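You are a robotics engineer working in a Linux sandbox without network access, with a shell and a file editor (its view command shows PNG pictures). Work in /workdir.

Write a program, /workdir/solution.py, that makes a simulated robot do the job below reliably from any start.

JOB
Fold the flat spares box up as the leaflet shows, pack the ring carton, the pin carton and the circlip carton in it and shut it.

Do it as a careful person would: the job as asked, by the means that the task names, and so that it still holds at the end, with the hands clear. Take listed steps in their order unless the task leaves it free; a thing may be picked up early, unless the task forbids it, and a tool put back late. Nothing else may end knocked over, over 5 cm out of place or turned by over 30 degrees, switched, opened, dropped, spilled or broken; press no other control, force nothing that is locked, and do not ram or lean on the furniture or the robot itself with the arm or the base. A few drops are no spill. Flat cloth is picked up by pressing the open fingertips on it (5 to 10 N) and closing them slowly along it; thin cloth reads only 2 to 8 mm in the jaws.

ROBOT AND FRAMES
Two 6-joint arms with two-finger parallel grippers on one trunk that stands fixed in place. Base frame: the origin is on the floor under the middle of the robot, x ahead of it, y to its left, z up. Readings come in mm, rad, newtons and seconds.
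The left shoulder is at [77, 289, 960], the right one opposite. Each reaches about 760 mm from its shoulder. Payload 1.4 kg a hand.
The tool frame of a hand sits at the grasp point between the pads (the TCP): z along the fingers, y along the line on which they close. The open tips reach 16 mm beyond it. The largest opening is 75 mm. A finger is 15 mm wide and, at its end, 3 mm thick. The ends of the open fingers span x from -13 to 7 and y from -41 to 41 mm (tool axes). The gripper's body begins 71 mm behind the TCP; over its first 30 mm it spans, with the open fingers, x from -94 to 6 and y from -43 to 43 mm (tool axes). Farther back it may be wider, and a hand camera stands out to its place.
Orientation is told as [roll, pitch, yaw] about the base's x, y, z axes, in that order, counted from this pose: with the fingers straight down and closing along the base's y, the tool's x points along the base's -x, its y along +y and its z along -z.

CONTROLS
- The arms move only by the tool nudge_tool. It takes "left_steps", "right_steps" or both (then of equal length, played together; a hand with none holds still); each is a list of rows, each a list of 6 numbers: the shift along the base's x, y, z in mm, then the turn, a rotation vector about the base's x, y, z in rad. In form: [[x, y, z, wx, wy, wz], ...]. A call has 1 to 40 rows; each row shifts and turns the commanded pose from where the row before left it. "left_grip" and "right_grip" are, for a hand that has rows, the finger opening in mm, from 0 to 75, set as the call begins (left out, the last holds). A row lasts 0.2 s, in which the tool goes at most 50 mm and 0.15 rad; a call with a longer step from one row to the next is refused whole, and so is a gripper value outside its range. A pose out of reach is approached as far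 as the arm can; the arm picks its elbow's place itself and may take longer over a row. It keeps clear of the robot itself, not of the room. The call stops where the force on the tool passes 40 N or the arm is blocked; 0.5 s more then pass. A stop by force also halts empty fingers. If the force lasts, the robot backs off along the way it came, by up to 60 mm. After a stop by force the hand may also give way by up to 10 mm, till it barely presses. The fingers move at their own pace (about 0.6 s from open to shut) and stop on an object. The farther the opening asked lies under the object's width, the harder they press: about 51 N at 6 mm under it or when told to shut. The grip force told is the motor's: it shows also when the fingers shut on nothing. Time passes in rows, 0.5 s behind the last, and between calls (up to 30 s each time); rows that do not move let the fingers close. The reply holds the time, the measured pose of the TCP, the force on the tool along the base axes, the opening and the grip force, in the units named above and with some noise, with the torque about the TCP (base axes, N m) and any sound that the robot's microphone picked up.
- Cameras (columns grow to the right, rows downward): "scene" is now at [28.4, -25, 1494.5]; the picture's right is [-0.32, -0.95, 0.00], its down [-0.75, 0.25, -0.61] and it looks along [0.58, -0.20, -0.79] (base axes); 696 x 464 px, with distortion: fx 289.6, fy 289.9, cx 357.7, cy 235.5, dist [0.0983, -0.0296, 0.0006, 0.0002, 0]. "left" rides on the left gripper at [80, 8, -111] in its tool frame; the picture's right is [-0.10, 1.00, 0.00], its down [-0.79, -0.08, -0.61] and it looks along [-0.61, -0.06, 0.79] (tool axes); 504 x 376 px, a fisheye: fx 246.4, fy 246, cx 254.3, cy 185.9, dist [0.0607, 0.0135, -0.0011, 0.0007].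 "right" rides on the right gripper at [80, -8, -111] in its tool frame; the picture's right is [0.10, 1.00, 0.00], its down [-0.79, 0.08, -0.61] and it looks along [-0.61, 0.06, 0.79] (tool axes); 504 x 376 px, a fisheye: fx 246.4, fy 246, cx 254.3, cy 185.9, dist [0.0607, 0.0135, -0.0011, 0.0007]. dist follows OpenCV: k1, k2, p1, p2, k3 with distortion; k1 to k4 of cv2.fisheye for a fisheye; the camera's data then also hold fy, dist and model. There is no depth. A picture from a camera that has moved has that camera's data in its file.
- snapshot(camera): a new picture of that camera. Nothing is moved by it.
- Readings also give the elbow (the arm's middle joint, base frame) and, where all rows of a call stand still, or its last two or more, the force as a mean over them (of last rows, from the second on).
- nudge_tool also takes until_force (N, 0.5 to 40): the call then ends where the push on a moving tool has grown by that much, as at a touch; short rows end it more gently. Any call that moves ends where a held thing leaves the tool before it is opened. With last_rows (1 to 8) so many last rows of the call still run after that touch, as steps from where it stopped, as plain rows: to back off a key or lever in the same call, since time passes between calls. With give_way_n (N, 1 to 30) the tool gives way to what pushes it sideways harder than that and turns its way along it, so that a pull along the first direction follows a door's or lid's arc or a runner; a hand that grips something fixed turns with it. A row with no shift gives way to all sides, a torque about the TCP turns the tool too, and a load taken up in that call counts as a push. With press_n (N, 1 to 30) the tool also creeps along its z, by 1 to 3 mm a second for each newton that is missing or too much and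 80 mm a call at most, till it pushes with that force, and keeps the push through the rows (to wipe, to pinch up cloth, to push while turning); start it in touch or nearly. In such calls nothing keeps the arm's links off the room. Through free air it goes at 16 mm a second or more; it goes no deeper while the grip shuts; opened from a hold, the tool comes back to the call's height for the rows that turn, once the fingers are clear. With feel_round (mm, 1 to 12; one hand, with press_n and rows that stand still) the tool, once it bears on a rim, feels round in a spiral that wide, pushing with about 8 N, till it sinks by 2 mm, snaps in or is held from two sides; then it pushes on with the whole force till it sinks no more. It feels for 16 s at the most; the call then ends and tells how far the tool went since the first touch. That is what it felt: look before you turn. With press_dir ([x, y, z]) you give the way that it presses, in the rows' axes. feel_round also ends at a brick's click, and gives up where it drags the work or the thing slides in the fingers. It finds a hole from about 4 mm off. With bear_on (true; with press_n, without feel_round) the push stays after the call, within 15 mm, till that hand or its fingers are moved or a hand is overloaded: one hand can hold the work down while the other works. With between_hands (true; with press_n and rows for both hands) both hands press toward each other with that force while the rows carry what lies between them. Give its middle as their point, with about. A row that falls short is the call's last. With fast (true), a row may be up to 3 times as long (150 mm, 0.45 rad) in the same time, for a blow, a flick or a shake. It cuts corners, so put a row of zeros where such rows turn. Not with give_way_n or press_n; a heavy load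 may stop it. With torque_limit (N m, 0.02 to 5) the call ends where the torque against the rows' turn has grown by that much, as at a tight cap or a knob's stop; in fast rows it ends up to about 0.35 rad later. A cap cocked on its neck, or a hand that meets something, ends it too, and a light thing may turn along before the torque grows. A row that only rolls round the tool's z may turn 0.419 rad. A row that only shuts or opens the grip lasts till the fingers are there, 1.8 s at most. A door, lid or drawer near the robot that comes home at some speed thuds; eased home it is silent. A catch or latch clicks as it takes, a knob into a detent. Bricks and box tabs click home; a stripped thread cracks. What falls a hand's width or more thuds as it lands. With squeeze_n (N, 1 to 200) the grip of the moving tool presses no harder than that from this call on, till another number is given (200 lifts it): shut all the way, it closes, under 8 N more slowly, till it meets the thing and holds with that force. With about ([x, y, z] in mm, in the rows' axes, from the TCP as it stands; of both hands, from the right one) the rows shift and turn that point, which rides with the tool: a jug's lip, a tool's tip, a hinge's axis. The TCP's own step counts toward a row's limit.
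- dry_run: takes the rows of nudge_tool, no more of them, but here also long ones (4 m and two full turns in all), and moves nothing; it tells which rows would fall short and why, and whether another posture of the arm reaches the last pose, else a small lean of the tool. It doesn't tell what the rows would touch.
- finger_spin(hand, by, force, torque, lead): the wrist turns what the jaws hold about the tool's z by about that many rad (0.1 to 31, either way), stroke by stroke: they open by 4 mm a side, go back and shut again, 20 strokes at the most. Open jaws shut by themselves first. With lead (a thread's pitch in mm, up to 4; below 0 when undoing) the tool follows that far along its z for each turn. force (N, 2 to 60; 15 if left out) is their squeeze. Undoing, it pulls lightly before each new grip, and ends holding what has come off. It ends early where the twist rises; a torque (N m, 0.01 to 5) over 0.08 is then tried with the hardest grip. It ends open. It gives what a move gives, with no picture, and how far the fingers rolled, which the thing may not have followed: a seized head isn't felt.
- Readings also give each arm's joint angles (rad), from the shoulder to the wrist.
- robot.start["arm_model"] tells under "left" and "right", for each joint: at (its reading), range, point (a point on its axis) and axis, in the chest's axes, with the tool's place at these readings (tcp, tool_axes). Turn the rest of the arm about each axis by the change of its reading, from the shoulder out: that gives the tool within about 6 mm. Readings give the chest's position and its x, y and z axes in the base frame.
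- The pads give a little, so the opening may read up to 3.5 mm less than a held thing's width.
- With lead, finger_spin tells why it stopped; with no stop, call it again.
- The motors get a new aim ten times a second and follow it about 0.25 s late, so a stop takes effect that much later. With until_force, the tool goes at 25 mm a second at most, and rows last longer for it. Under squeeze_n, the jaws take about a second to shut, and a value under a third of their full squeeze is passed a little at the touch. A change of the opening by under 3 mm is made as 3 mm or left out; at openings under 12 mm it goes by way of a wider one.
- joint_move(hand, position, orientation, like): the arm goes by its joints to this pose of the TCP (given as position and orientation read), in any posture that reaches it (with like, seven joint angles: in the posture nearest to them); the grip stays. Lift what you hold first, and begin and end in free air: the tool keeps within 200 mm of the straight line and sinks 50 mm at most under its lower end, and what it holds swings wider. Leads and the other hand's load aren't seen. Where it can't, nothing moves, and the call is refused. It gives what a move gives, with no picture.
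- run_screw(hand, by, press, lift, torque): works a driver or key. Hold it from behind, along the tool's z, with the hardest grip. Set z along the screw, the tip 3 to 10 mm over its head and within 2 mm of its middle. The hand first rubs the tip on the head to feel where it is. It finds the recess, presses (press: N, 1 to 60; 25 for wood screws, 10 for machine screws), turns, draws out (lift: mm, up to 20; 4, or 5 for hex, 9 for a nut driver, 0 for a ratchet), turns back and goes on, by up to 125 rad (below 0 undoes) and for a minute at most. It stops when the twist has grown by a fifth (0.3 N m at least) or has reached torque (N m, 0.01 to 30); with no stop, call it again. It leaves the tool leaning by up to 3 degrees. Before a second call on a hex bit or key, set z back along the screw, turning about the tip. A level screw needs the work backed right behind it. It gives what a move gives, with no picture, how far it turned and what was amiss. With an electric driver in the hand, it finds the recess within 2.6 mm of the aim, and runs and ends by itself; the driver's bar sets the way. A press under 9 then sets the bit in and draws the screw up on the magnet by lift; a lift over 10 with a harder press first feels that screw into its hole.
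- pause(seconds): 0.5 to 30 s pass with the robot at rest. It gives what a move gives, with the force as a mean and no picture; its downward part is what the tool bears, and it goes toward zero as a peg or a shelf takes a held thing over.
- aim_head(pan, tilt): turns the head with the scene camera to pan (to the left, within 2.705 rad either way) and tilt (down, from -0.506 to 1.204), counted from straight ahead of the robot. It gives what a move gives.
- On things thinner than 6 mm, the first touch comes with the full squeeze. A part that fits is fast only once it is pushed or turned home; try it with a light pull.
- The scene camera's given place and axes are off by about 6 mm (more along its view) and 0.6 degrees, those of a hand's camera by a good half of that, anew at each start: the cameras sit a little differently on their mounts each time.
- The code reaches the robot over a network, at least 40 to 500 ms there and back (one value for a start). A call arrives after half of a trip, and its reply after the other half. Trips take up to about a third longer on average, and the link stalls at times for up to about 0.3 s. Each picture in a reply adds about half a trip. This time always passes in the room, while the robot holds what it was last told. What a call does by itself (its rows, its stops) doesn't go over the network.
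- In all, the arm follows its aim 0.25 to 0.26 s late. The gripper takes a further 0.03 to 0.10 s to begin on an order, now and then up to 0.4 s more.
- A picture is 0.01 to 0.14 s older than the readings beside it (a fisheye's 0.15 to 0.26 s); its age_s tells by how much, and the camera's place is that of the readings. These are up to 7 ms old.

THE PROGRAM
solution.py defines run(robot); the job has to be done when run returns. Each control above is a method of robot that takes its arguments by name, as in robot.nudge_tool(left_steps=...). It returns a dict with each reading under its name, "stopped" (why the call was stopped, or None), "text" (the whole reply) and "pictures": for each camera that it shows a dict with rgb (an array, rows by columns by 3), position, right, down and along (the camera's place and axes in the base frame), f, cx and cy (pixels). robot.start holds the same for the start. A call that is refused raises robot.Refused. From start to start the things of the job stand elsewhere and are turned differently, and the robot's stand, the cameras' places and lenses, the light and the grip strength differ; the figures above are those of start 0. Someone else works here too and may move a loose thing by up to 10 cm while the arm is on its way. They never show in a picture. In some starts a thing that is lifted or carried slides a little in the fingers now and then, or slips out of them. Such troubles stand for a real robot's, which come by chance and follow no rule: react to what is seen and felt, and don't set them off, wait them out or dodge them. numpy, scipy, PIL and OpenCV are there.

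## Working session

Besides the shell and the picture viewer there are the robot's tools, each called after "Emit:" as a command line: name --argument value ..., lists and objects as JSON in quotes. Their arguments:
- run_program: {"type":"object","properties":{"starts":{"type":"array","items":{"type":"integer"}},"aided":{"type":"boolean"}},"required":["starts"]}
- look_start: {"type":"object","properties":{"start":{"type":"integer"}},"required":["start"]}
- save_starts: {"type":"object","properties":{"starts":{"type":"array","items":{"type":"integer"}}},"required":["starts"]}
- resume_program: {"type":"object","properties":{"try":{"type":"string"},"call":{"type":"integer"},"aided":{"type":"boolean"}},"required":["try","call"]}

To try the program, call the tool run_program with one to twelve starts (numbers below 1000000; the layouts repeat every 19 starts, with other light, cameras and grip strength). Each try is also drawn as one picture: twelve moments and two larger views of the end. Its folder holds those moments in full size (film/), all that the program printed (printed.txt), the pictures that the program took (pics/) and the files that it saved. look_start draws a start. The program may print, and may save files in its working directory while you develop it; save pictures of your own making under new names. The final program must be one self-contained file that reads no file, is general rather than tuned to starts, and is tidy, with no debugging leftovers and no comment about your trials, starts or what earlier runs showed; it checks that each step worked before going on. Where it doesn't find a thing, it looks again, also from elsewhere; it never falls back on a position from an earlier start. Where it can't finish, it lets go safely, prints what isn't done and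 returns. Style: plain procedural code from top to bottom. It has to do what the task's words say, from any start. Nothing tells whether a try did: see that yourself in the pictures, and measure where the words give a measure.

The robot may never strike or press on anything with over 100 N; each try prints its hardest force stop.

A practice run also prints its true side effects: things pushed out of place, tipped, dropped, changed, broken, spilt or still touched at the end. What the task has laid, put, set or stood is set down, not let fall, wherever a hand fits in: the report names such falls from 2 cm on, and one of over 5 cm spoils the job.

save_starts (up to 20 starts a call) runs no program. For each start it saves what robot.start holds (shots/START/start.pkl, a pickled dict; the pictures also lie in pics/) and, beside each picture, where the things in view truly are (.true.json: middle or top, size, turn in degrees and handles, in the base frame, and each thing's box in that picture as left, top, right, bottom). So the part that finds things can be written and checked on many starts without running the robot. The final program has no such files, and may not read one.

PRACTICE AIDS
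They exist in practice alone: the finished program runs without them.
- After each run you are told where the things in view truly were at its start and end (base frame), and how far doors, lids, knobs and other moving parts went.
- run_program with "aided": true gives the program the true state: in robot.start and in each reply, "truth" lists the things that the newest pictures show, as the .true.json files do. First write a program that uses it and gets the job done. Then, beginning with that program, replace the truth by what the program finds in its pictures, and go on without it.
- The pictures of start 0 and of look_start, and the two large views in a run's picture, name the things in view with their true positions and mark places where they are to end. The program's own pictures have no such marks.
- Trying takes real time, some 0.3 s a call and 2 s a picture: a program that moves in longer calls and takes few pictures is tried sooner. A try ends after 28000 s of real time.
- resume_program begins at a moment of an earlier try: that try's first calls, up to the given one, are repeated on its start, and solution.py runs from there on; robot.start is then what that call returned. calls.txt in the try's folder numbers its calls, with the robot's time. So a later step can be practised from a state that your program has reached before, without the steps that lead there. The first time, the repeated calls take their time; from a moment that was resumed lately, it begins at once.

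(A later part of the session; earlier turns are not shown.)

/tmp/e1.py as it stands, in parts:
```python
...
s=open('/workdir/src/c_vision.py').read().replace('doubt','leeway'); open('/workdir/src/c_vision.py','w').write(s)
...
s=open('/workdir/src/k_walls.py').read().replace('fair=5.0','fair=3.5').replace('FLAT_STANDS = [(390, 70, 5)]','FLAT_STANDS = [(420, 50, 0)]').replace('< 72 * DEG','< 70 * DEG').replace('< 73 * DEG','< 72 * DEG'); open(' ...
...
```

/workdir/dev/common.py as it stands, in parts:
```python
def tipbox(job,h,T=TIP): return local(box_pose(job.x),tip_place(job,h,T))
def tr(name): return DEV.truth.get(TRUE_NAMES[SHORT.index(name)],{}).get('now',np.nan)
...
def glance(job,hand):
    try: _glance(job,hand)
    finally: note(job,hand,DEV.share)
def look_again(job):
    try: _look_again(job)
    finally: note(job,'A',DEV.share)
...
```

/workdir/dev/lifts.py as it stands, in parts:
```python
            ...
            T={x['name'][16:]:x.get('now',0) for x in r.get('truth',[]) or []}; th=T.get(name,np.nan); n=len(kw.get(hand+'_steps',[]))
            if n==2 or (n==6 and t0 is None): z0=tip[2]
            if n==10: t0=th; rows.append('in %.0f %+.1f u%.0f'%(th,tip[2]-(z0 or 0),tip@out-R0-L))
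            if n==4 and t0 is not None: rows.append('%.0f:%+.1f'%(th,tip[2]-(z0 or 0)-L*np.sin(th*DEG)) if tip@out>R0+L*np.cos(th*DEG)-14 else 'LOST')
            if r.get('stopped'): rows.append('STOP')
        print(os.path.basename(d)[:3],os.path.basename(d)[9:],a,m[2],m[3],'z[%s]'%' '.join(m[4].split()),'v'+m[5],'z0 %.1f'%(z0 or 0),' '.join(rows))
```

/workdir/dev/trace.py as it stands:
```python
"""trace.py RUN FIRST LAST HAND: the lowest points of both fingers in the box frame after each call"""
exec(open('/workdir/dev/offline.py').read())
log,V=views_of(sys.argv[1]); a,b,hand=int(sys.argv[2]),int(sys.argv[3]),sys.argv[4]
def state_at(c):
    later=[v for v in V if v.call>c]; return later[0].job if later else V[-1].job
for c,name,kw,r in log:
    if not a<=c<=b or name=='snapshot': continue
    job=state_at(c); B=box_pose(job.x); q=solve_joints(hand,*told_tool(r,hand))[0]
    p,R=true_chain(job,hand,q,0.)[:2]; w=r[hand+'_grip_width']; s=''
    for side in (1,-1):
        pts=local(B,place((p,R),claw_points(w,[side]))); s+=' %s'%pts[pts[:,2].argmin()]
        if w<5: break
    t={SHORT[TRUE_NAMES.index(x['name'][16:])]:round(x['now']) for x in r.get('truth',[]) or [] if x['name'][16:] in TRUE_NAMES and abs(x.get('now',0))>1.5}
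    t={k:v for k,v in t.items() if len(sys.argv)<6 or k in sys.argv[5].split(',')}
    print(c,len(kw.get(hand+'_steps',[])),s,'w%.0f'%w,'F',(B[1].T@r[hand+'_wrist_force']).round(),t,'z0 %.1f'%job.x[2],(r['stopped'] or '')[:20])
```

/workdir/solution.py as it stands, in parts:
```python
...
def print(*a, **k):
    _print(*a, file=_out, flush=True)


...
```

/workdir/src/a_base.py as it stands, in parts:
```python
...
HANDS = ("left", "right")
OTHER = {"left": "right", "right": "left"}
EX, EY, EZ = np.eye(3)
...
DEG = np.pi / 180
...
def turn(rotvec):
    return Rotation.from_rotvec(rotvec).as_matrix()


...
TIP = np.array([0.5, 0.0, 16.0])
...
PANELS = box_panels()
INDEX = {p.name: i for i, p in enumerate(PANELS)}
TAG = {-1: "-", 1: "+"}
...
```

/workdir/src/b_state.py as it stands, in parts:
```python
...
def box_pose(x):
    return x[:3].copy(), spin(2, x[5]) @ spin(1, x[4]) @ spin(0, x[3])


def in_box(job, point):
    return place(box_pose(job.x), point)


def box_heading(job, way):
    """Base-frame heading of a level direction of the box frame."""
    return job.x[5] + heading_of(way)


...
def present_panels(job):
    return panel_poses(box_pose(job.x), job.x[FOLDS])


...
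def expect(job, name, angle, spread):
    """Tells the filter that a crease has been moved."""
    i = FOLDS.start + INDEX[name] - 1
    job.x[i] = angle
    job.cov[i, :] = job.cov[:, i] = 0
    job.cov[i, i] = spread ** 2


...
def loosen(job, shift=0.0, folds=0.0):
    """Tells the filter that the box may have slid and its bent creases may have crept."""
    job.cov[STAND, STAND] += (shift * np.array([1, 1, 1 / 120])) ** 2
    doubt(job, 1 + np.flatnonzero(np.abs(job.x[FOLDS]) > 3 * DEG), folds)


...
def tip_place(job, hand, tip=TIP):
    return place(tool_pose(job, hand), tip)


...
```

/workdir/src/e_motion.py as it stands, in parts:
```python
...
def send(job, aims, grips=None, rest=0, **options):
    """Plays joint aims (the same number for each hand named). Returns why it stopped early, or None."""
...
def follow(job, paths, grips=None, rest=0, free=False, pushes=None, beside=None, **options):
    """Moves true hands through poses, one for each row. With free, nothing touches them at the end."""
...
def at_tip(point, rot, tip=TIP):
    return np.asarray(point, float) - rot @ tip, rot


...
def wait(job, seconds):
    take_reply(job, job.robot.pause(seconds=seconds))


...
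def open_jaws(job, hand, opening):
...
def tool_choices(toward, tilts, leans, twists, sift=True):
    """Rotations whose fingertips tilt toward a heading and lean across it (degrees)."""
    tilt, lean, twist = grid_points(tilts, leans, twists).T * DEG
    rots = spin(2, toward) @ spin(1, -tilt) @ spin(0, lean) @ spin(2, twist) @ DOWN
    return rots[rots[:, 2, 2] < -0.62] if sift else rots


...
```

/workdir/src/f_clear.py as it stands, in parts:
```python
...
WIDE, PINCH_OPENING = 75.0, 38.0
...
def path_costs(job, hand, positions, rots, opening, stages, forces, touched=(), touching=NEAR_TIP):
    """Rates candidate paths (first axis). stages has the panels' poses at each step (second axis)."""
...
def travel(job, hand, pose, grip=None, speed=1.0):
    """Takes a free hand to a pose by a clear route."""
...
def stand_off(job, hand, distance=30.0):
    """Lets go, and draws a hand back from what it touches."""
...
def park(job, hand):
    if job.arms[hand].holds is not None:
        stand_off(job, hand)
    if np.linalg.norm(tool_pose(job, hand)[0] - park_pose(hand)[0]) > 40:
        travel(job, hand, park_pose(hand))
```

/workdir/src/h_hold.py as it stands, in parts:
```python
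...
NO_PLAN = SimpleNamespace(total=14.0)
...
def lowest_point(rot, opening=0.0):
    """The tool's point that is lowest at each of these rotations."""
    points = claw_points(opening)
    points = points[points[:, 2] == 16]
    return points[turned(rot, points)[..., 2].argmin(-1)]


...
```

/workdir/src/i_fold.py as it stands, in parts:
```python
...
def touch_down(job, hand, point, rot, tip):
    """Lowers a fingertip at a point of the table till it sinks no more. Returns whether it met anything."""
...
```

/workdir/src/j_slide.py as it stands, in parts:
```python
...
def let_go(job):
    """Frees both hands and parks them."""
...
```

```bash
cd /workdir && python3 dev/trace.py 076_start2 33 60 right s- | cut -c1-150; python3 dev/trace.py 076_start12 33 60 left s- | cut -c1-150; git -C /workdir log --oneline 2>/dev/null | head -3; grep -n "def meet_edge" -A 22 runs/074_start0/solution.py 2>/dev/null | head -30; ls runs/074_start0 | head -30 | tr '\n' ' '
```

```text
33 0  [-230.2 -413.4  283. ] [-268.7 -480.7  283. ] w75 F [ 4. -0.  3.] {} z0 741.1 
34 0  [-230.3 -413.3  283. ] [-268.9 -480.6  282.8] w75 F [ 4. -1.  3.] {} z0 741.1 
35 27  [-157.4  -45.3   18.4] [-80.7 -37.   25.8] w75 F [-4. -4.  1.] {} z0 741.1 
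37 6  [-155.5  -46.6   -2. ] [-78.9 -37.8   5.8] w75 F [-0. -2.  6.] {} z0 739.9 
38 2  [-154.4  -47.7   -2.4] [-77.7 -39.7   5.3] w75 F [-1. -0.  7.] {} z0 739.9 
39 8  [-146.4  -50.9   -1.7] [-69.6 -43.1   5.8] w75 F [-14.  -4.   4.] {} z0 739.9 
40 4  [-144.5  -51.     7.7] [-67.9 -43.4  16.4] w75 F [-4.  1. -5.] {'s-': 9} z0 739.9 
41 4  [-144.   -51.3   10.4] [-67.4 -43.5  18.8] w75 F [-8.  1. -7.] {'s-': 12} z0 739.9 
42 4  [-95.1 -45.4  38.6] [-20.9 -39.3  59.9] w75 F [-1.  0. -2.] {} z0 739.9 
43 0  [-91.9 -45.1  40. ] [-17.9 -39.   62.3] w75 F [-0. -0. -2.] {} z0 739.9 
44 6  [-155.2  -53.1   43.5] [-78.7 -45.4  53.1] w75 F [ 0. -1. -3.] {} z0 739.9 
48 5  [-155.3   -2.7   18.2] [-78.6   4.9  25.7] w75 F [1. 1. 3.] {} z0 739.8 
50 6  [-153.8    0.6   -1.8] [-77.    8.2   5.9] w75 F [-1. -1.  5.] {} z0 739.5 
51 2  [-154.     0.9   -2. ] [-77.2   8.6   5.7] w75 F [-5. -4.  8.] {} z0 739.5 
52 8  [-145.1   -3.4   -2.1] [-68.3   3.8   5.4] w75 F [-14.  -5.   4.] {} z0 739.5 
53 4  [-143.5   -2.7    5.8] [-66.8   5.   14.3] w75 F [-4.  2. -6.] {'s-': 7} z0 739.5 
54 4  [-143.    -3.2    9.3] [-66.4   4.5  17.9] w75 F [-7.  2. -7.] {'s-': 11} z0 739.5 
55 4  [-95.2   2.4  41. ] [-20.5   7.4  61.4] w75 F [-1.  1. -2.] {} z0 739.5 
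56 0  [-92.9   3.1  41.8] [-18.5   8.1  63. ] w75 F [ 0.  1. -2.] {} z0 739.5 
57 7  [-153.2   -3.5   43.7] [-76.6   3.6  53.1] w75 F [-0. -1. -4.] {} z0 739.5 
33 0  [-239.4  313.6  279.4] [-199.2  247.4  279.1] w75 F [2. 1. 1.] {} z0 742.0 
34 0  [-239.6  313.3  279.4] [-199.3  247.2  279.1] w75 F [2. 1. 1.] {} z0 742.0 
35 21  [-158.9   -3.    17.4] [-82.2 -11.2  24.8] w75 F [1. 0. 4.] {} z0 742.0 
37 6  [-154.5   -5.1   -1.9] [-77.8 -12.5   5.8] w75 F [-2.  2.  6.] {} z0 743.1 
38 2  [-154.3   -4.9   -2.1] [-77.8 -13.6   5.7] w75 F [-7.  3.  9.] {} z0 743.1 
39 8  [-145.1    0.2   -2.1] [-68.4  -6.5   5.3] w75 F [-10.   0.   6.] {} z0 743.1 
40 4  [-143.3    0.3    7. ] [-66.7  -7.2  15.7] w75 F [-7. -1. -6.] {'s-': 8} z0 743.1 
41 4  [-97.2   1.4  29.8] [-22.7  -4.9  50.1] w75 F [ 1. -1. -2.] {} z0 743.1 
42 0  [-89.    1.3  33.5] [-15.2  -5.   56.2] w75 F [ 0. -1. -1.] {} z0 743.1 
43 7  [-153.7   -1.9   45.2] [-77.2  -9.6  53.7] w75 F [ 0.  1. -3.] {} z0 743.1 
47 3  [-159.4  -47.8   17. ] [-82.8 -56.4  24.3] w75 F [1. 2. 4.] {} z0 741.3 
49 6  [-155.1  -49.9   -5.1] [-78.5 -57.9   2.5] w75 F [-4.  2.  3.] {} z0 741.2 
50 2  [-153.4  -49.6   -6.2] [-77.  -58.5   2.2] w75 F [-5.  3.  4.] {} z0 741.2 
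51 2  [-153.1  -50.3   -7.1] [-76.7 -58.9   1.2] w75 F [-7.  4.  8.] {} z0 741.2 
52 8  [-148.8  -46.1   -5.9] [-72.2 -54.5   1.6] w75 F [-12.  -0.   7.] {} z0 741.2 
53 4  [-146.1  -47.2   -0.4] [-69.6 -55.2   8.1] w75 F [ -6.  -3. -10.] {} z0 741.2 
54 4  [-143.6  -46.8    7.4] [-67.2 -54.9  16.7] w75 F [-9. -2. -7.] {'s-': 8} z0 741.2 
55 4  [-114.3  -44.8   21.5] [-38.9 -51.3  37.3] w75 F [-1. -2. -5.] {} z0 741.2 
56 0  [-83.2 -45.5  35.9] [ -9.8 -50.3  59.9] w75 F [ 0. -1. -2.] {} z0 741.2 
57 7  [-156.1  -46.2   39.7] [-79.6 -54.1  48.4] w75 F [ 1.  2. -3.] {} z0 741.2 
1736:def meet_edge(job, plan, arc):
1737-    """Sets the outer fingertip down beside an edge and slides it home. Returns where it is, from the edge."""
1738-    hand, rot, tip = plan.hand, plan.rot, plan.tip
1739-    foot, out = arc.points[0] - arc.depth * EZ, unit(arc.ways[0] * [1, 1, 0])
1740-    if arc.depth > 10:
1741-        through(job, hand, [foot + 8 * out + up * EZ for up in (14, 6, 2, 0)], rot, tip)
1742-        on_table = False
1743-    else:
1744-        on_table = touch_down(job, hand, foot + 6 * out, rot, tip)
1745-    here = tip_place(job, hand, tip)
1746-    share = np.linspace(0, 1, 11)[1:, None]
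1747-    goal = np.r_[foot[:2], here[2] if on_table else max(here[2], foot[2] - 9)]
1748-    forces = np.minimum(1.6 * share, 1) * (arc.forces[0] if on_table else -2.5 * out)
1749-    down = np.interp(share, [0, 0.5, 1], [2.5, 2.5, 0.5] if arc.depth < 3.5 else [1.5, 0.5, -0.5]) * EZ * on_table
1750-    through(job, hand, here + np.minimum(1.6 * share, 1) * (goal - here), rot, tip, forces - down, forces)
1751-    miss = tip_place(job, hand, tip) - arc.points[0]
1752-    return miss - max(miss @ out - 2, 0) * out
1753-
1754-
1755-def lift_edge(job, lift, plan):
1756-    """Pushes the pad of an open finger against a low edge and carries it up by friction."""
1757-    hand, rot, tip = plan.hand, plan.rot, plan.tip
1758-    take_hold(job, plan)
calls.txt ckpt_112.pkl ckpt_134.pkl ckpt_152.pkl ckpt_168.pkl ckpt_196.pkl ckpt_214.pkl ckpt_232.pkl ckpt_250.pkl ckpt_283.pkl ckpt_304.pkl ckpt_32.pkl ckpt_321.pkl ckpt_368.pkl ckpt_384.pkl ckpt_402.pkl ckpt_418.pkl ckpt_452.pkl ckpt_470.pkl ckpt_485.pkl ckpt_51.pkl ckpt_511.pkl ckpt_547.pkl ckpt_571.pkl ckpt_69.pkl ckpt_99.pkl ckpt_end.pkl ckpt_fold_ears.pkl ckpt_fold_wings.pkl ckpt_lock_front.pkl 
```

```bash
cd /workdir && diff <(sed -n '/^def push_along/,/^def touch_positions/p' runs/074_start0/solution.py) <(sed -n '/^def push_along/,/^def touch_positions/p' src/i_fold.py); cat > dev/rate.py <<'E'
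import glob,re,sys,collections
for g in sys.argv[2:]:
    out=collections.defaultdict(str)
    for d in sorted(glob.glob('/workdir/runs/'+g+'*')):
        try: L=open(d+'/out.txt').read().split('\n')
        except: continue
        for i,l in enumerate(L):
            m=re.match(r'\s*(\d+) >> lift (%s\S*): (\w) .* z \[(.*?)\]'%sys.argv[1],l)
            if not m: continue
            for k in L[i+1:]:
                if '>>' in k: out[d.split('start')[1]]+=' x'; break
                p=re.match(r'\s+pushed (\d+)% (\S+) N(.*)',k)
                if p:
                    t=re.search(r' (?:s[-+]|fr|lid) (\d+)',p[3]); out[d.split('start')[1]]+=' %s%s'%(m[2][4:] if m[2][0]=='s' else '',t[1] if t else '0'); break
    print(g,' | '.join(k+':'+v for k,v in out.items()))
E
python3 dev/rate.py side 06{0,1,2,3,4,5,6,7,8,9} 07{0,1,2,3,4,6}; cat dev/slip.py
```

```text
52c52
<     thrust = max(2.5 + 1.9 * need, 6.5) + 0.8 * min(job.variety, 2) + 0 * angles
---
>     thrust = 3.2 + need + 0.5 * min(job.variety, 2) + 0 * angles
54c54
<         thrust = np.interp(angles, [0.4, 1.0], [1.5 + 0.9 * need, 1.0 + 0.2 * need])
---
>         thrust = np.interp(angles, [0.5, 1.1], [2.2 + 0.9 * need, 1.0 + 0.3 * need])
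66,68c66,70
<         askew = np.repeat([0, -10, 10], 88) * DEG
<         choices = np.concatenate([tool_choices(heading_of(-ways[0]) + a, [6, 9, 14, 20], np.arange(-45, 46, 9), [90, 270], False)
<                                   for a in askew[::88]])
---
>         # The hand is turned a little, so that the lowest corner of the pad meets the edge first.
>         askew, lean = grid_points([0, 6, 13], np.arange(-45, 46, 9), [0])[:, :2].T
>         choices = np.concatenate([tool_choices(heading_of(-ways[0]) + a * DEG * np.sign(b), [6, 9, 14], [b], [90, 270], False)
>                                   for a, b in zip(askew, lean)])
>         awkward = np.repeat(0.06 * np.abs(askew - 6), 6) + 2 * (1 + choices[:, 2, 2]) + 8 * np.abs(choices[:, 2, 1]) - 0.8
74,75c76
<             rated.costs += (0.3 * (askew[rated.keep] != 0) + 2 * (1 + choices[rated.keep, 2, 2])
<                             + 5 * np.abs(choices[rated.keep, 2, 1]))
---
>             rated.costs += awkward[rated.keep]
103d103
<     share = np.linspace(0, 1, 11)[1:, None]
105,107c105,109
<     forces = np.minimum(1.6 * share, 1) * (arc.forces[0] if on_table else -2.5 * out)
<     down = np.interp(share, [0, 0.5, 1], [2.5, 2.5, 0.5] if arc.depth < 3.5 else [1.5, 0.5, -0.5]) * EZ * on_table
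<     through(job, hand, here + np.minimum(1.6 * share, 1) * (goal - here), rot, tip, forces - down, forces)
---
>     share = np.minimum(np.arange(1, 9) / 5, 1)[:, None]
>     forces = -2.5 * share * out
>     if on_table:
>         forces = between(np.array([-4 * EZ, -7 * out - 4.5 * EZ, arc.forces[0] - 1.5 * EZ]), [0, .3, .6, .8, 1, 1, 1.5, 2])
>     through(job, hand, here + share * (goal - here), rot, tip, forces, forces)
135,137d136
< def push_along(job,plan,track,*a):
<     r=_push_along(job,plan,track,*a); print('       pushed %.0f%% %.1f N'%(100*r[0]/(len(track.points)-1),np.linalg.norm(r[1])),trs()); return r
< DEV_STEPS=[(f.__name__,f) for _,f in STEPS]
060 
061 
062 
063 
064 
065 
066 
067 
068 
069 
070 
071 
072 
073 4: +39 +90 -35 -86
074 0: -39 +36 +84 | 14: +0 +0 +0 +0 +0 | 3: x x x x +0 | 5: -37 -83 +12 +79 | 7: x x x x -0 | 8: +0 +35 +84 -0 -0 -0 -10 -0 -80
076 1: -0 -0 -0 -0 -0 | 10: +0 +37 +84 -0 -0 -0 -0 -0 | 12: -0 -0 -0 -0 -29 -89 +3 +38 +87 | 13: -0 -0 -0 -0 -0 -0 | 14: +0 +4 +41 +91 -0 -0 -0 -0 -0 | 17: -0 -0 -0 -0 -0 | 2: -0 -0 -0 -0 -0 | 3: +0 +12 +79 -30 -27 -84 | 4: +9 +75 -38 -88 | 5: -0 -0 -0 -0 -0 -86 +0 +0 +38 +92 | 7: -0 -0 -0 -0 -0
def slip_test(job):
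    s=min(TAG, key=lambda s: plan_lift(job, lift_move("side" + TAG[s], "side" + TAG[s], [(s * 144.6, 0)], 36)).total)
    name='side'+TAG[s]; key='s'+TAG[s]
    lift=lift_move(name,name,[(s*144.6,0)],12)
    big=lift_move(name,name,[(s*144.6,0)],36)
    plan=find_plan(job,big); take_hold(job,plan); hand=plan.hand
    arc=lift_arc(job,lift,plan.at,[0]); inward=-unit(arc.ways[0]*[1,1,0]); along=np.cross(EZ,inward)
    lean=np.arcsin(plan.rot[:,2]@along)/DEG; twist=[t for t in (90,270) if tool_choices(heading_of(inward),[6],[lean],[t],False)[0][:,1]@plan.rot[:,1]>0][0]
    sg=np.sign(lean) or 1
    if abs(lean)<15: lean=sg*18
    for tilt,askew in ((6,0),(14,0),(6,10),(6,-10),(22,0),(14,10),(6,0)):
        rot=tool_choices(heading_of(inward)+sg*askew*DEG,[tilt],[lean],[twist],False)
        plan.tip=pad_foot(rot,inward)[0]; rot=plan.rot=rot[0]
        low=lowest_point(rot,WIDE); lead=(rot@(plan.tip-low))@along
        try:
            arc = lift_arc(job, lift, plan.at, [0])
            travel(job, hand, at_tip(arc.points[0] - 8 * inward + 20 * EZ, rot, plan.tip), WIDE)
            glance(job, hand); rest=tr(key)
            expect(job,name,0,.01)
            arc = lift_arc(job, lift, plan.at, np.linspace(0, 1, 13))
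            T0=-(arc.forces[0]@arc.ways[0]); arc.forces=arc.forces-(9.5-T0)*arc.ways
            arc.points = arc.points + meet_edge(job, plan, arc)
            reached, force = push_along(job, plan, arc, 5, 2.5, 6)
            p=between(arc.points,reached); w=between(arc.ways,reached); got=tr(key); T=9.5; seq=[]
            while tr(key)>rest+3 and T>1.5:
                T-=1; f=force+(9.5-T)*w
                through(job,hand,[p,p],rot,plan.tip,[f,f],[f,f]); seq.append('%.0f'%tr(key))
            print('RESULT tilt %d lean %.0f askew %d (contact %.0f from corner) rest %.1f reached %.0f lost at %.1f P %.1f'%(tilt,lean,askew,lead,rest,got,T,force@between(arc.normals,reached)),' '.join(seq))
            z=np.zeros((3,3)); through(job,hand,[p-3*inward,p-9*inward+8*EZ,p-12*inward+25*EZ],rot,plan.tip,z,z,free=True)
        except (Failed,job.robot.Refused) as e:
            print('RESULT',tilt,askew,'failed',str(e)[:80]); stand_off(job,hand)
DEV_STEPS=[('survey',survey),('raise_sides',slip_test)]
```

```bash
cd /workdir && python3 - <<'E'
s=open('dev/lifts.py').read()
s=s.replace("if n==10: t0=th","if n in (8,10) and t0 is None: t0=th").replace("if n==2 or (n==6 and t0 is None): z0","if n in (2,6) and t0 is None: z0")
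s=s.replace("        print(os.path.basename(d)[:3]","        if t0 is not None and t0<5: print(os.path.basename(d)[:3]")
open('dev/lifts.py','w').write(s)
E
python3 dev/lifts.py '07[346]*' side | cut -c1-150; grep -h RESULT runs/075*/out.txt | cut -c8-120
```

```text
073 4 30 side+ l z[-10. -31. -95.] v0.0 z0 -0.9 in -0 +0.2 u-3 9:+0.5 18:+0.2 23:+0.1 32:+0.1 39:+0.0
073 4 77 side- r z[8. 59. -80.] v0.0 z0 -7.2 in 0 -0.8 u-7 10:+0.3 15:+0.5 21:+0.4 26:+0.4 34:+0.1 35:-0.1
074 0 32 side- r z[8. 59. -80.] v0.0 z0 -6.0 in 0 -0.1 u-4 8:+1.3 11:+1.6 14:+1.4 19:+1.5 27:+1.2 39:+0.8
074 0 81 side+ l z[-8. -59. -80.] v0.0 z0 -1.5 in 0 +1.5 u-3 12:+2.0 18:+1.7 29:+1.3 34:+1.3 36:+1.1
074 14 49 side+ r z[-17. 43. -89.] v0.0 z0 -1.4 in -0 +0.5 u-2 LOST
074 14 62 side+ r z[-17. 43. -89.] v0.7 z0 -0.7 in -0 +4.0 u-7 LOST
074 14 76 side+ r z[-22. 42. -88.] v1.4 z0 -0.7 in 0 +0.5 u-3 LOST
074 14 90 side+ l z[-17. -43. -89.] v2.1 z0 1.2 in -0 +1.6 u-3 LOST
074 14 105 side+ l z[-13. -14. -98.] v2.8 z0 0.2 in 0 +0.7 u-2 LOST
074 3 32 side+ r z[-8. -59. -80.] v0.0 z0 -1.7 in -0 +0.4 u-3 4:+1.6 STOP 1:+46.0
074 3 48 side+ r z[-8. -59. -80.] v0.7 z0 -1.9 in 1 +0.1 u-3 STOP 1:+41.2
074 3 64 side+ r z[-8. -59. -80.] v1.4 z0 -1.8 in 1 +0.1 u-3 3:+1.1 STOP 1:+45.4
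074 3 80 side+ r z[-9. -45. -89.] v2.1 z0 -1.8 in 1 +0.6 u-2 5:+0.7 STOP 1:+47.9
074 3 96 side+ r z[-15. -29. -95.] v2.8 z0 -1.5 in -0 +2.6 u-2
074 5 29 side- r z[10. 31. -95.] v0.0 z0 -1.2 in -0 +1.1 u-1 8:+2.0 14:+1.7 18:+2.0 24:+2.1 32:+2.1 37:+2.1
074 5 75 side+ l z[-10. -0. -99.] v0.0 z0 -1.5 in 0 +0.6 u-1 10:+1.4 17:+1.5 26:+1.4 33:+1.2 LOST
074 7 32 side- r z[8. 59. -80.] v0.0 z0 -2.2 in -0 +0.8 u-5 1:+6.5 STOP 1:+50.4
074 7 48 side- r z[9. 45. -89.] v0.7 z0 -1.8 in 1 +0.3 u-5 0:+6.2 STOP 0:+48.8
074 7 64 side- r z[8. 59. -80.] v1.4 z0 -1.7 in 0 +0.4 u-6 1:+6.1 STOP 1:+45.0
074 7 80 side- r z[9. 45. -89.] v2.1 z0 -1.9 in 1 +0.8 u-5 0:+6.9 STOP 0:+52.3
074 7 96 side- r z[17. 43. -89.] v2.8 z0 -1.8 in -0 +1.0 u-4 LOST
074 8 36 side+ r z[-10. 31. -95.] v0.0 z0 -1.4 in 0 +1.6 u-4 9:+2.7 14:+2.8 LOST
074 8 51 side+ r z[-9. 45. -89.] v0.7 z0 -1.9 in 0 +1.2 u-4 10:+1.5 16:+1.3 23:+1.0 35:+0.8
074 8 107 side- l z[8. -59. -80.] v0.0 z0 -2.0 in 0 +0.6 u-2 10:+1.4 LOST
074 8 122 side- l z[15. -29. -95.] v0.7 z0 -0.9 in -0 +2.0 u-1 LOST
074 8 133 side- l z[8. -59. -80.] v1.4 z0 -2.4 in -0 +0.3 u-2 8:+1.7 14:+1.9 LOST
074 8 149 side- r z[15. 31. -94.] v2.1 z0 -0.9 in 0 +1.4 u-2 11:+2.3 16:+2.2 21:+2.4 29:+1.8 LOST
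076 1 32 side- r z[5. 46. -89.] v0.0 z0 0.1 in -0 +0.4 u-0 9:+1.5 LOST
076 1 102 side- l z[5. -46. -89.] v2.0 z0 40.5 in -0 -20.3 u-182 LOST LOST
076 10 33 side+ l z[-7. -32. -95.] v0.0 z0 0.4 in -0 +0.5 u-2 12:+0.8 LOST
076 10 47 side+ l z[-2. -59. -80.] v0.5 z0 -2.1 in 1 +0.1 u-5 13:-0.9 22:-1.0 32:-1.2 37:-1.2
076 10 102 side- r z[5. 46. -89.] v0.0 z0 0.2 in 0 +0.0 u-3 10:+1.1 LOST
076 10 116 side- r z[5. 46. -89.] v0.5 z0 -2.0 in 0 +0.2 u1 11:+1.1 LOST
076 10 128 side- l z[3. -32. -95.] v1.0 z0 -1.3 in -0 +0.6 u0 12:+1.0 LOST
076 10 144 side- r z[-5. 59. -80.] v1.5 z0 -1.0 in 0 +0.3 u-3 10:+1.3 LOST
076 10 160 side- l z[9. -17. -98.] v2.0 z0 -1.3 in 0 +0.4 u-1 12:+0.8 LOST
076 12 32 side- l z[5. -46. -89.] v0.0 z0 -2.1 in 0 +0.0 u1 8:+2.4 LOST
076 12 46 side- l z[5. -46. -89.] v0.5 z0 -7.2 in 0 +1.3 u4 0:+6.8 8:+8.0 LOST
076 12 60 side- r z[5. 46. -89.] v1.0 z0 -6.6 in 0 +0.1 u2 4:+6.8 10:+6.6 14:+6.8 LOST
076 12 79 side- r z[8. 59. -80.] v1.5 z0 -1.9 in 0 -0.2 u-1 10:+1.2 LOST
076 12 94 side- l z[5. -46. -89.] v2.0 z0 -5.8 in 0 +1.8 u1 10:+4.8 16:+5.8 18:+7.0 24:+7.0 26:+6.8 27:+6.6 29:+6.8
076 12 150 side+ r z[-2. 59. -80.] v0.0 z0 -0.3 in -0 +0.3 u-4 11:+0.9 18:+0.5 LOST
076 12 167 side+ r z[-2. 59. -80.] v0.5 z0 -1.3 in 3 -0.1 u-5 14:-1.9 23:-2.5 31:-2.6 38:-2.8
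076 13 32 side- r z[7. 32. -95.] v0.0 z0 0.1 in -0 +0.4 u-0 9:+1.5 LOST
076 13 46 side- r z[3. 32. -95.] v0.5 z0 0.3 in 0 +0.0 u-2 7:+1.6 10:+2.2 LOST
076 13 62 side- r z[2. 59. -80.] v1.0 z0 -0.0 in -0 +0.3 u-2 6:+1.5 9:+1.6 LOST
076 13 78 side- r z[5. 46. -89.] v1.5 z0 0.4 in 0 +0.1 u-3 7:+1.8 LOST
076 13 94 side- r z[5. 46. -89.] v1.5 z0 0.4 in -0 +0.2 u-1 7:+1.1 9:+1.3 LOST
076 13 111 side- r z[7. 18. -98.] v2.0 z0 0.2 in -0 +0.0 u-3 8:+1.4 LOST
076 14 49 side+ l z[-5. -46. -89.] v0.0 z0 -0.6 in 0 +0.4 u-2 9:+1.8 5:+11.6 LOST
076 14 64 side+ l z[-10. -0. -99.] v0.5 z0 -0.8 in 0 +0.8 u-2 10:+2.0 17:+1.7 LOST
076 14 80 side+ l z[-9. -17. -98.] v1.0 z0 -1.4 in 4 +0.8 u-2 16:-1.3 21:-1.6 27:-1.6 36:-1.6 41:-1.8
076 14 144 side- r z[5. 46. -89.] v0.0 z0 -1.5 in 0 +0.3 u-2 9:+1.1 LOST
076 14 158 side- r z[7. 32. -95.] v0.5 z0 -0.9 in 0 +0.3 u-3 8:+1.1 LOST
076 14 170 side- l z[2. -59. -80.] v1.0 z0 -0.5 in 0 +0.3 u-1 12:+1.1 LOST
076 14 186 side- r z[5. 46. -89.] v1.5 z0 -1.1 in 0 +0.3 u-4 8:+1.0 13:+1.6 LOST
076 14 203 side- l z[2. -59. -80.] v2.0 z0 -0.4 in 0 +0.2 u-2 10:+1.4 LOST
076 17 29 side- r z[5. 46. -89.] v0.0 z0 -2.1 in 0 -0.1 u1 7:+2.4 11:+2.4 LOST
076 17 44 side- r z[9. 17. -98.] v0.5 z0 -1.1 in 0 +0.5 u-1 5:+2.6 9:+2.9 LOST
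076 17 61 side- r z[5. 46. -89.] v1.0 z0 -2.2 in 0 +0.4 u-2 7:+2.4 LOST
076 17 76 side- r z[10. -0. -99.] v1.5 z0 -1.9 in 0 +0.8 u-1 7:+2.7 9:+3.1 LOST
076 17 92 side- r z[5. 46. -89.] v2.0 z0 -1.4 in -0 +0.2 u-0 7:+2.6 10:+2.6 13:+3.4 LOST
076 2 32 side- r z[7. 32. -95.] v0.0 z0 -2.4 in -0 +0.7 u2 9:+2.8 12:+2.9 LOST
076 2 47 side- r z[2. 59. -80.] v0.5 z0 -2.0 in 0 -0.1 u1 7:+2.3 11:+2.5 LOST
076 2 60 side- r z[2. 59. -80.] v1.0 z0 -1.7 in 0 -0.1 u0 7:+2.3 11:+2.3 LOST
076 2 76 side- l z[-5. -59. -80.] v1.5 z0 -0.8 in -0 -0.3 u0 10:-0.2 LOST
076 2 92 side- r z[10. -0. -99.] v2.0 z0 -2.0 in 0 +0.9 u3 8:+3.0 11:+3.2 15:+3.2 LOST
076 3 32 side+ r z[-5. -46. -89.] v0.0 z0 -2.1 in 0 -0.1 u-1 LOST
076 3 46 side+ r z[-3. -32. -95.] v0.5 z0 -1.4 in -0 -0.2 u-2 10:+2.6 20:+1.2 33:+0.6 LOST
076 3 107 side- l z[5. -46. -89.] v0.5 z0 -6.1 in 1 +1.3 u2 11:+2.1 14:+6.1 22:+6.2 27:+6.2 27:+6.2 30:+6.2
076 4 29 side+ l z[-5. -46. -89.] v0.0 z0 -1.2 in 0 +0.1 u-2 9:+0.5 15:+0.3 22:+0.4 LOST
076 4 73 side- l z[7. -32. -95.] v0.0 z0 -5.5 in 0 -0.8 u1 12:-0.7 22:-0.7 32:-1.0 38:-0.9
076 5 29 side- r z[7. 32. -95.] v0.0 z0 -1.2 in -0 +0.6 u1 9:+1.8 13:+2.1 LOST
076 5 44 side- r z[10. -0. -99.] v0.5 z0 -1.2 in -0 +0.2 u1 8:+0.9 0:+16.0
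076 5 60 side- r z[10. 31. -95.] v1.0 z0 -1.0 in 0 +0.8 u-3 7:+1.5 7:+6.8 LOST
076 5 76 side- r z[2. 59. -80.] v1.5 z0 -0.7 in 0 +0.5 u-2 8:+1.3 13:+1.4 LOST
076 5 93 side- r z[5. 46. -89.] v2.0 z0 -0.1 in 0 +0.3 u-2 9:+1.8 13:+1.7 16:+1.9 LOST
076 5 111 side- r z[9. 17. -98.] v2.0 z0 -0.9 in 1 +0.1 u-1 11:+0.4 18:+0.7 25:+0.8 36:+0.2 50:-0.2 86:-2.0
076 5 147 side+ l z[-10. -0. -99.] v0.0 z0 -0.5 in -0 +1.3 u-2 10:+1.9 15:+2.9 LOST
076 5 164 side+ l z[-7. -32. -95.] v0.5 z0 -1.9 in 0 +0.6 u-2 10:+1.0 15:+0.7 LOST
076 5 177 side+ l z[-10. -0. -99.] v1.0 z0 -1.7 in 2 +1.0 u-3 12:-0.5 22:-0.4 29:-0.6 38:-0.8
076 7 32 side- r z[2. 59. -80.] v0.0 z0 -2.5 in -0 +0.1 u-3 6:+2.0 LOST
076 7 46 side- r z[2. 59. -80.] v0.5 z0 -1.4 in 0 -0.2 u-5 8:+2.0 LOST
076 7 58 side- r z[3. 47. -88.] v1.0 z0 -1.4 in -0 -0.4 u-2 9:+1.4 LOST
076 7 73 side- r z[8. 59. -80.] v1.5 z0 -1.2 in 0 -0.4 u-5 8:+2.2 LOST
076 7 89 side- r z[3. 32. -95.] v2.0 z0 -1.4 in 0 -0.4 u-2 9:+1.3 11:+0.4 13:+1.3 LOST
tilt 6 lean 26 askew 0 (contact 0 from corner) rest 0.0 reached 12 lost at 3.5 P 2.7 13 12 11 12 12 -0
tilt 14 lean 26 askew 0 (contact -0 from corner) rest -0.0 reached 12 lost at 4.5 P 2.6 13 12 11 10 -0
6 10 failed the left hand cannot reach where it is needed
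tilt 6 lean 26 askew -10 (contact 4 from corner) rest 0.0 reached 0 lost at 9.5 P 0.4 
tilt 22 lean 26 askew 0 (contact 0 from corner) rest 0.0 reached 11 lost at 8.5 P 2.5 0
14 10 failed the left hand cannot reach where it is needed
tilt 6 lean 26 askew 0 (contact 0 from corner) rest 0.0 reached 11 lost at 2.5 P 2.5 12 11 10 12 11 10 0
6 0 failed the left hand was stopped at the box
14 0 failed the left hand was stopped at the box
6 10 failed the left hand was stopped at the box
6 -10 failed the left hand was stopped at the box
tilt 22 lean -27 askew 0 (contact 0 from corner) rest 1.0 reached 12 lost at 1.5 P 4.1 12 11 10 10 10 10 10 10
14 10 failed the left hand was stopped at the box
6 0 failed the left hand was stopped at the box
6 0 failed the right hand was stopped at the box
14 0 failed the right hand was stopped at the box
6 10 failed the right hand cannot reach where it is needed
tilt 6 lean 36 askew -10 (contact 2 from corner) rest 1.1 reached 0 lost at 9.5 P 2.4 
22 0 failed the right hand was stopped at the box
14 10 failed the right hand was stopped at the box
6 0 failed the right hand was stopped at the box
tilt 6 lean -36 askew 0 (contact -0 from corner) rest 0.0 reached 9 lost at 2.5 P 2.3 10 10 10 10 10 10 -0
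tilt 14 lean -36 askew 0 (contact 0 from corner) rest -0.0 reached 10 lost at 2.5 P 2.4 11 11 11 11 11 9 -0
tilt 6 lean -36 askew 10 (contact 1 from corner) rest -0.0 reached 11 lost at 3.5 P 2.2 11 13 12 10 10 -0
tilt 6 lean -36 askew -10 (contact -2 from corner) rest -0.0 reached 0 lost at 9.5 P 2.4 
tilt 22 lean -36 askew 0 (contact -0 from corner) rest 0.0 reached 12 lost at 5.5 P 2.4 12 12 12 0
tilt 14 lean -36 askew 10 (contact -0 from corner) rest 0.0 reached 11 lost at 5.5 P 2.6 11 11 11 0
tilt 6 lean -36 askew 0 (contact -0 from corner) rest 0.0 reached 10 lost at 2.5 P 2.4 10 10 10 10 10 10 0
```

```bash
cd /workdir && cat > dev/pry.py <<'E'
PRY_FORCE, PRY_OPENING = 20.0, 70.0
def pry_rots(job, s, base, phis):
    axis = box_pose(job.x)[1] @ PANELS[INDEX["side" + TAG[s]]].axis
    return turn(np.asarray(phis, float)[:, None] * axis) @ base
def pry_tips(job, s, base, opening):
    """inner and outer fingertip in the tool frame"""
    corner = lowest_point(base) * [1, 0, 1]
    out = np.sign(base[:, 1] @ box_pose(job.x)[1][:, 0] * s) * EY * opening / 2
    return corner - out, corner + out
def pry_wrench(rots, tip, force):
    force=np.broadcast_to(force,(len(rots),3))
    return np.hstack([force, np.cross(rots @ (tip - TIP), force)])
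def plan_pry(job, s):
    best=NO_PLAN; name="side"+TAG[s]
    for v in (0,-35,35):
      for lean in range(-40,41,8):
        for twist in (90,270):
          base=tool_choices(box_heading(job,-s*EX)+4*DEG*np.sign(lean),[0],[lean],[twist],False)[0]
          rots=pry_rots(job,s,base,np.array([-5,-5,8,20])*DEG); inner,outer=pry_tips(job,s,base,PRY_OPENING)
          pos=in_box(job,[s*78,v,1.5])+np.outer([25,0,0,0],EZ)-rots@inner
          w=pry_wrench(rots,inner,-PRY_FORCE*EZ); w[0]=0
          for hand in HANDS:
            r=path_costs(job,hand,pos[None],rots[None],PRY_OPENING,[present_panels(job)]*4,w,[name])
            if len(r.keep) and r.costs[0]+3*(1+base[2,2])+abs(v)/100<best.total: best=SimpleNamespace(hand=hand,total=r.costs[0]+3*(1+base[2,2])+abs(v)/100,rot=base,at=v,lean=lean)
    return best
def pry_test(job):
  for s in sorted(TAG,key=lambda s:plan_pry(job,s).total):
    plan=plan_pry(job,s); key='s'+TAG[s]; name='side'+TAG[s]
    if plan.total>6: print('no plan',s,plan.total); continue
    hand=plan.hand; arm=job.arms[hand]; print('PLAN',s,hand,'%.1f'%plan.total,plan.at,plan.lean); park(job,OTHER[hand])
    for S in (5,7,9,12):
      try:
        inner,outer=pry_tips(job,s,plan.rot,PRY_OPENING); rot=pry_rots(job,s,plan.rot,[-5.5*DEG])[0]
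        travel(job,hand,at_tip(in_box(job,[s*149,plan.at,20]),rot,outer),PRY_OPENING); glance(job,hand)
        touch_down(job,hand,in_box(job,[s*149,plan.at,-1.5]),rot,outer)
        def show(tag):
            i,o=pry_tips(job,s,plan.rot,arm.opening); i,o=tipbox(job,hand,i),tipbox(job,hand,o)
            return '%s[w%.1f I %.1f %.1f O %.1f %.1f t%.0f]'%(tag,arm.opening,s*i[0],i[2],s*o[0],o[2],tr(key))
        out=show('down'); foot=tip_place(job,hand,outer)
        rots=np.repeat(rot[None],6,0); mid=(inner+outer)/2
        follow(job,{hand:(foot-rots@outer,rots)},pushes={hand:pry_wrench(rots,outer,np.outer([.15,.3,.5,.7,.87,1],-PRY_FORCE*EZ))}); out+=show('press')
        z0=tip_place(job,hand,outer)[2]
        for k,phi in enumerate(np.arange(-4.7,2,.8)):
            rots=pry_rots(job,s,plan.rot,[phi*DEG]*2); cop=outer+(inner-outer)*min((k+1)/5,1)
            follow(job,{hand:(foot+max(phi+2.5,0)*DEG*70*EZ-rots@outer,rots)},pushes={hand:pry_wrench(rots,cop,-PRY_FORCE*EZ)})
            i,o=tipbox(job,hand,inner),tipbox(job,hand,outer); out+=' %.1f/%.1f'%(i[2],o[2])
            if tip_place(job,hand,outer)[2]>z0+.5 and k>0: break
            z0=min(z0,tip_place(job,hand,outer)[2])
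        print('S',S,out); pivot=tip_place(job,hand,inner); arm.gripping=True
        send(job,{hand:arm.aim[None]},{hand:PRY_OPENING-16},rest=6,squeeze_n=S); out=show('shut')+'g%.1f'%job.reply[hand+'_grip_force']
        inner=pry_tips(job,s,plan.rot,arm.opening)[0]
        for a,b in ((phi,4),(4,8),(8,13),(13,19)):
            rots=pry_rots(job,s,plan.rot,np.linspace(a,b,4)[1:]*DEG)
            st=follow(job,{hand:(pivot-rots@inner,rots)},pushes={hand:pry_wrench(rots,inner,-PRY_FORCE*EZ)}); out+=show(str(b))+(st or '')
        print('   ',out); wait(job,2); got=tr(key)
        rots=pry_rots(job,s,plan.rot,np.linspace(19,5,6)*DEG)
        follow(job,{hand:(pivot-rots@inner,rots)},pushes={hand:pry_wrench(rots,inner,np.outer(np.linspace(1,.5,6),-PRY_FORCE*EZ))})
        open_jaws(job,hand,WIDE); arm.holds=np.zeros(3); stand_off(job,hand)
        expect(job,name,5*DEG,12*DEG); loosen(job,3); glance(job,hand)
        if got>16: break
      except (Failed,job.robot.Refused) as e:
        print('failed',str(e)[:90]); let_go(job); look_again(job)
DEV_STEPS=[('survey',survey),('raise_sides',pry_test)]
E
./build.py pry 076_start2 raise_sides
```

```text
resume 076_start2 call 32
```

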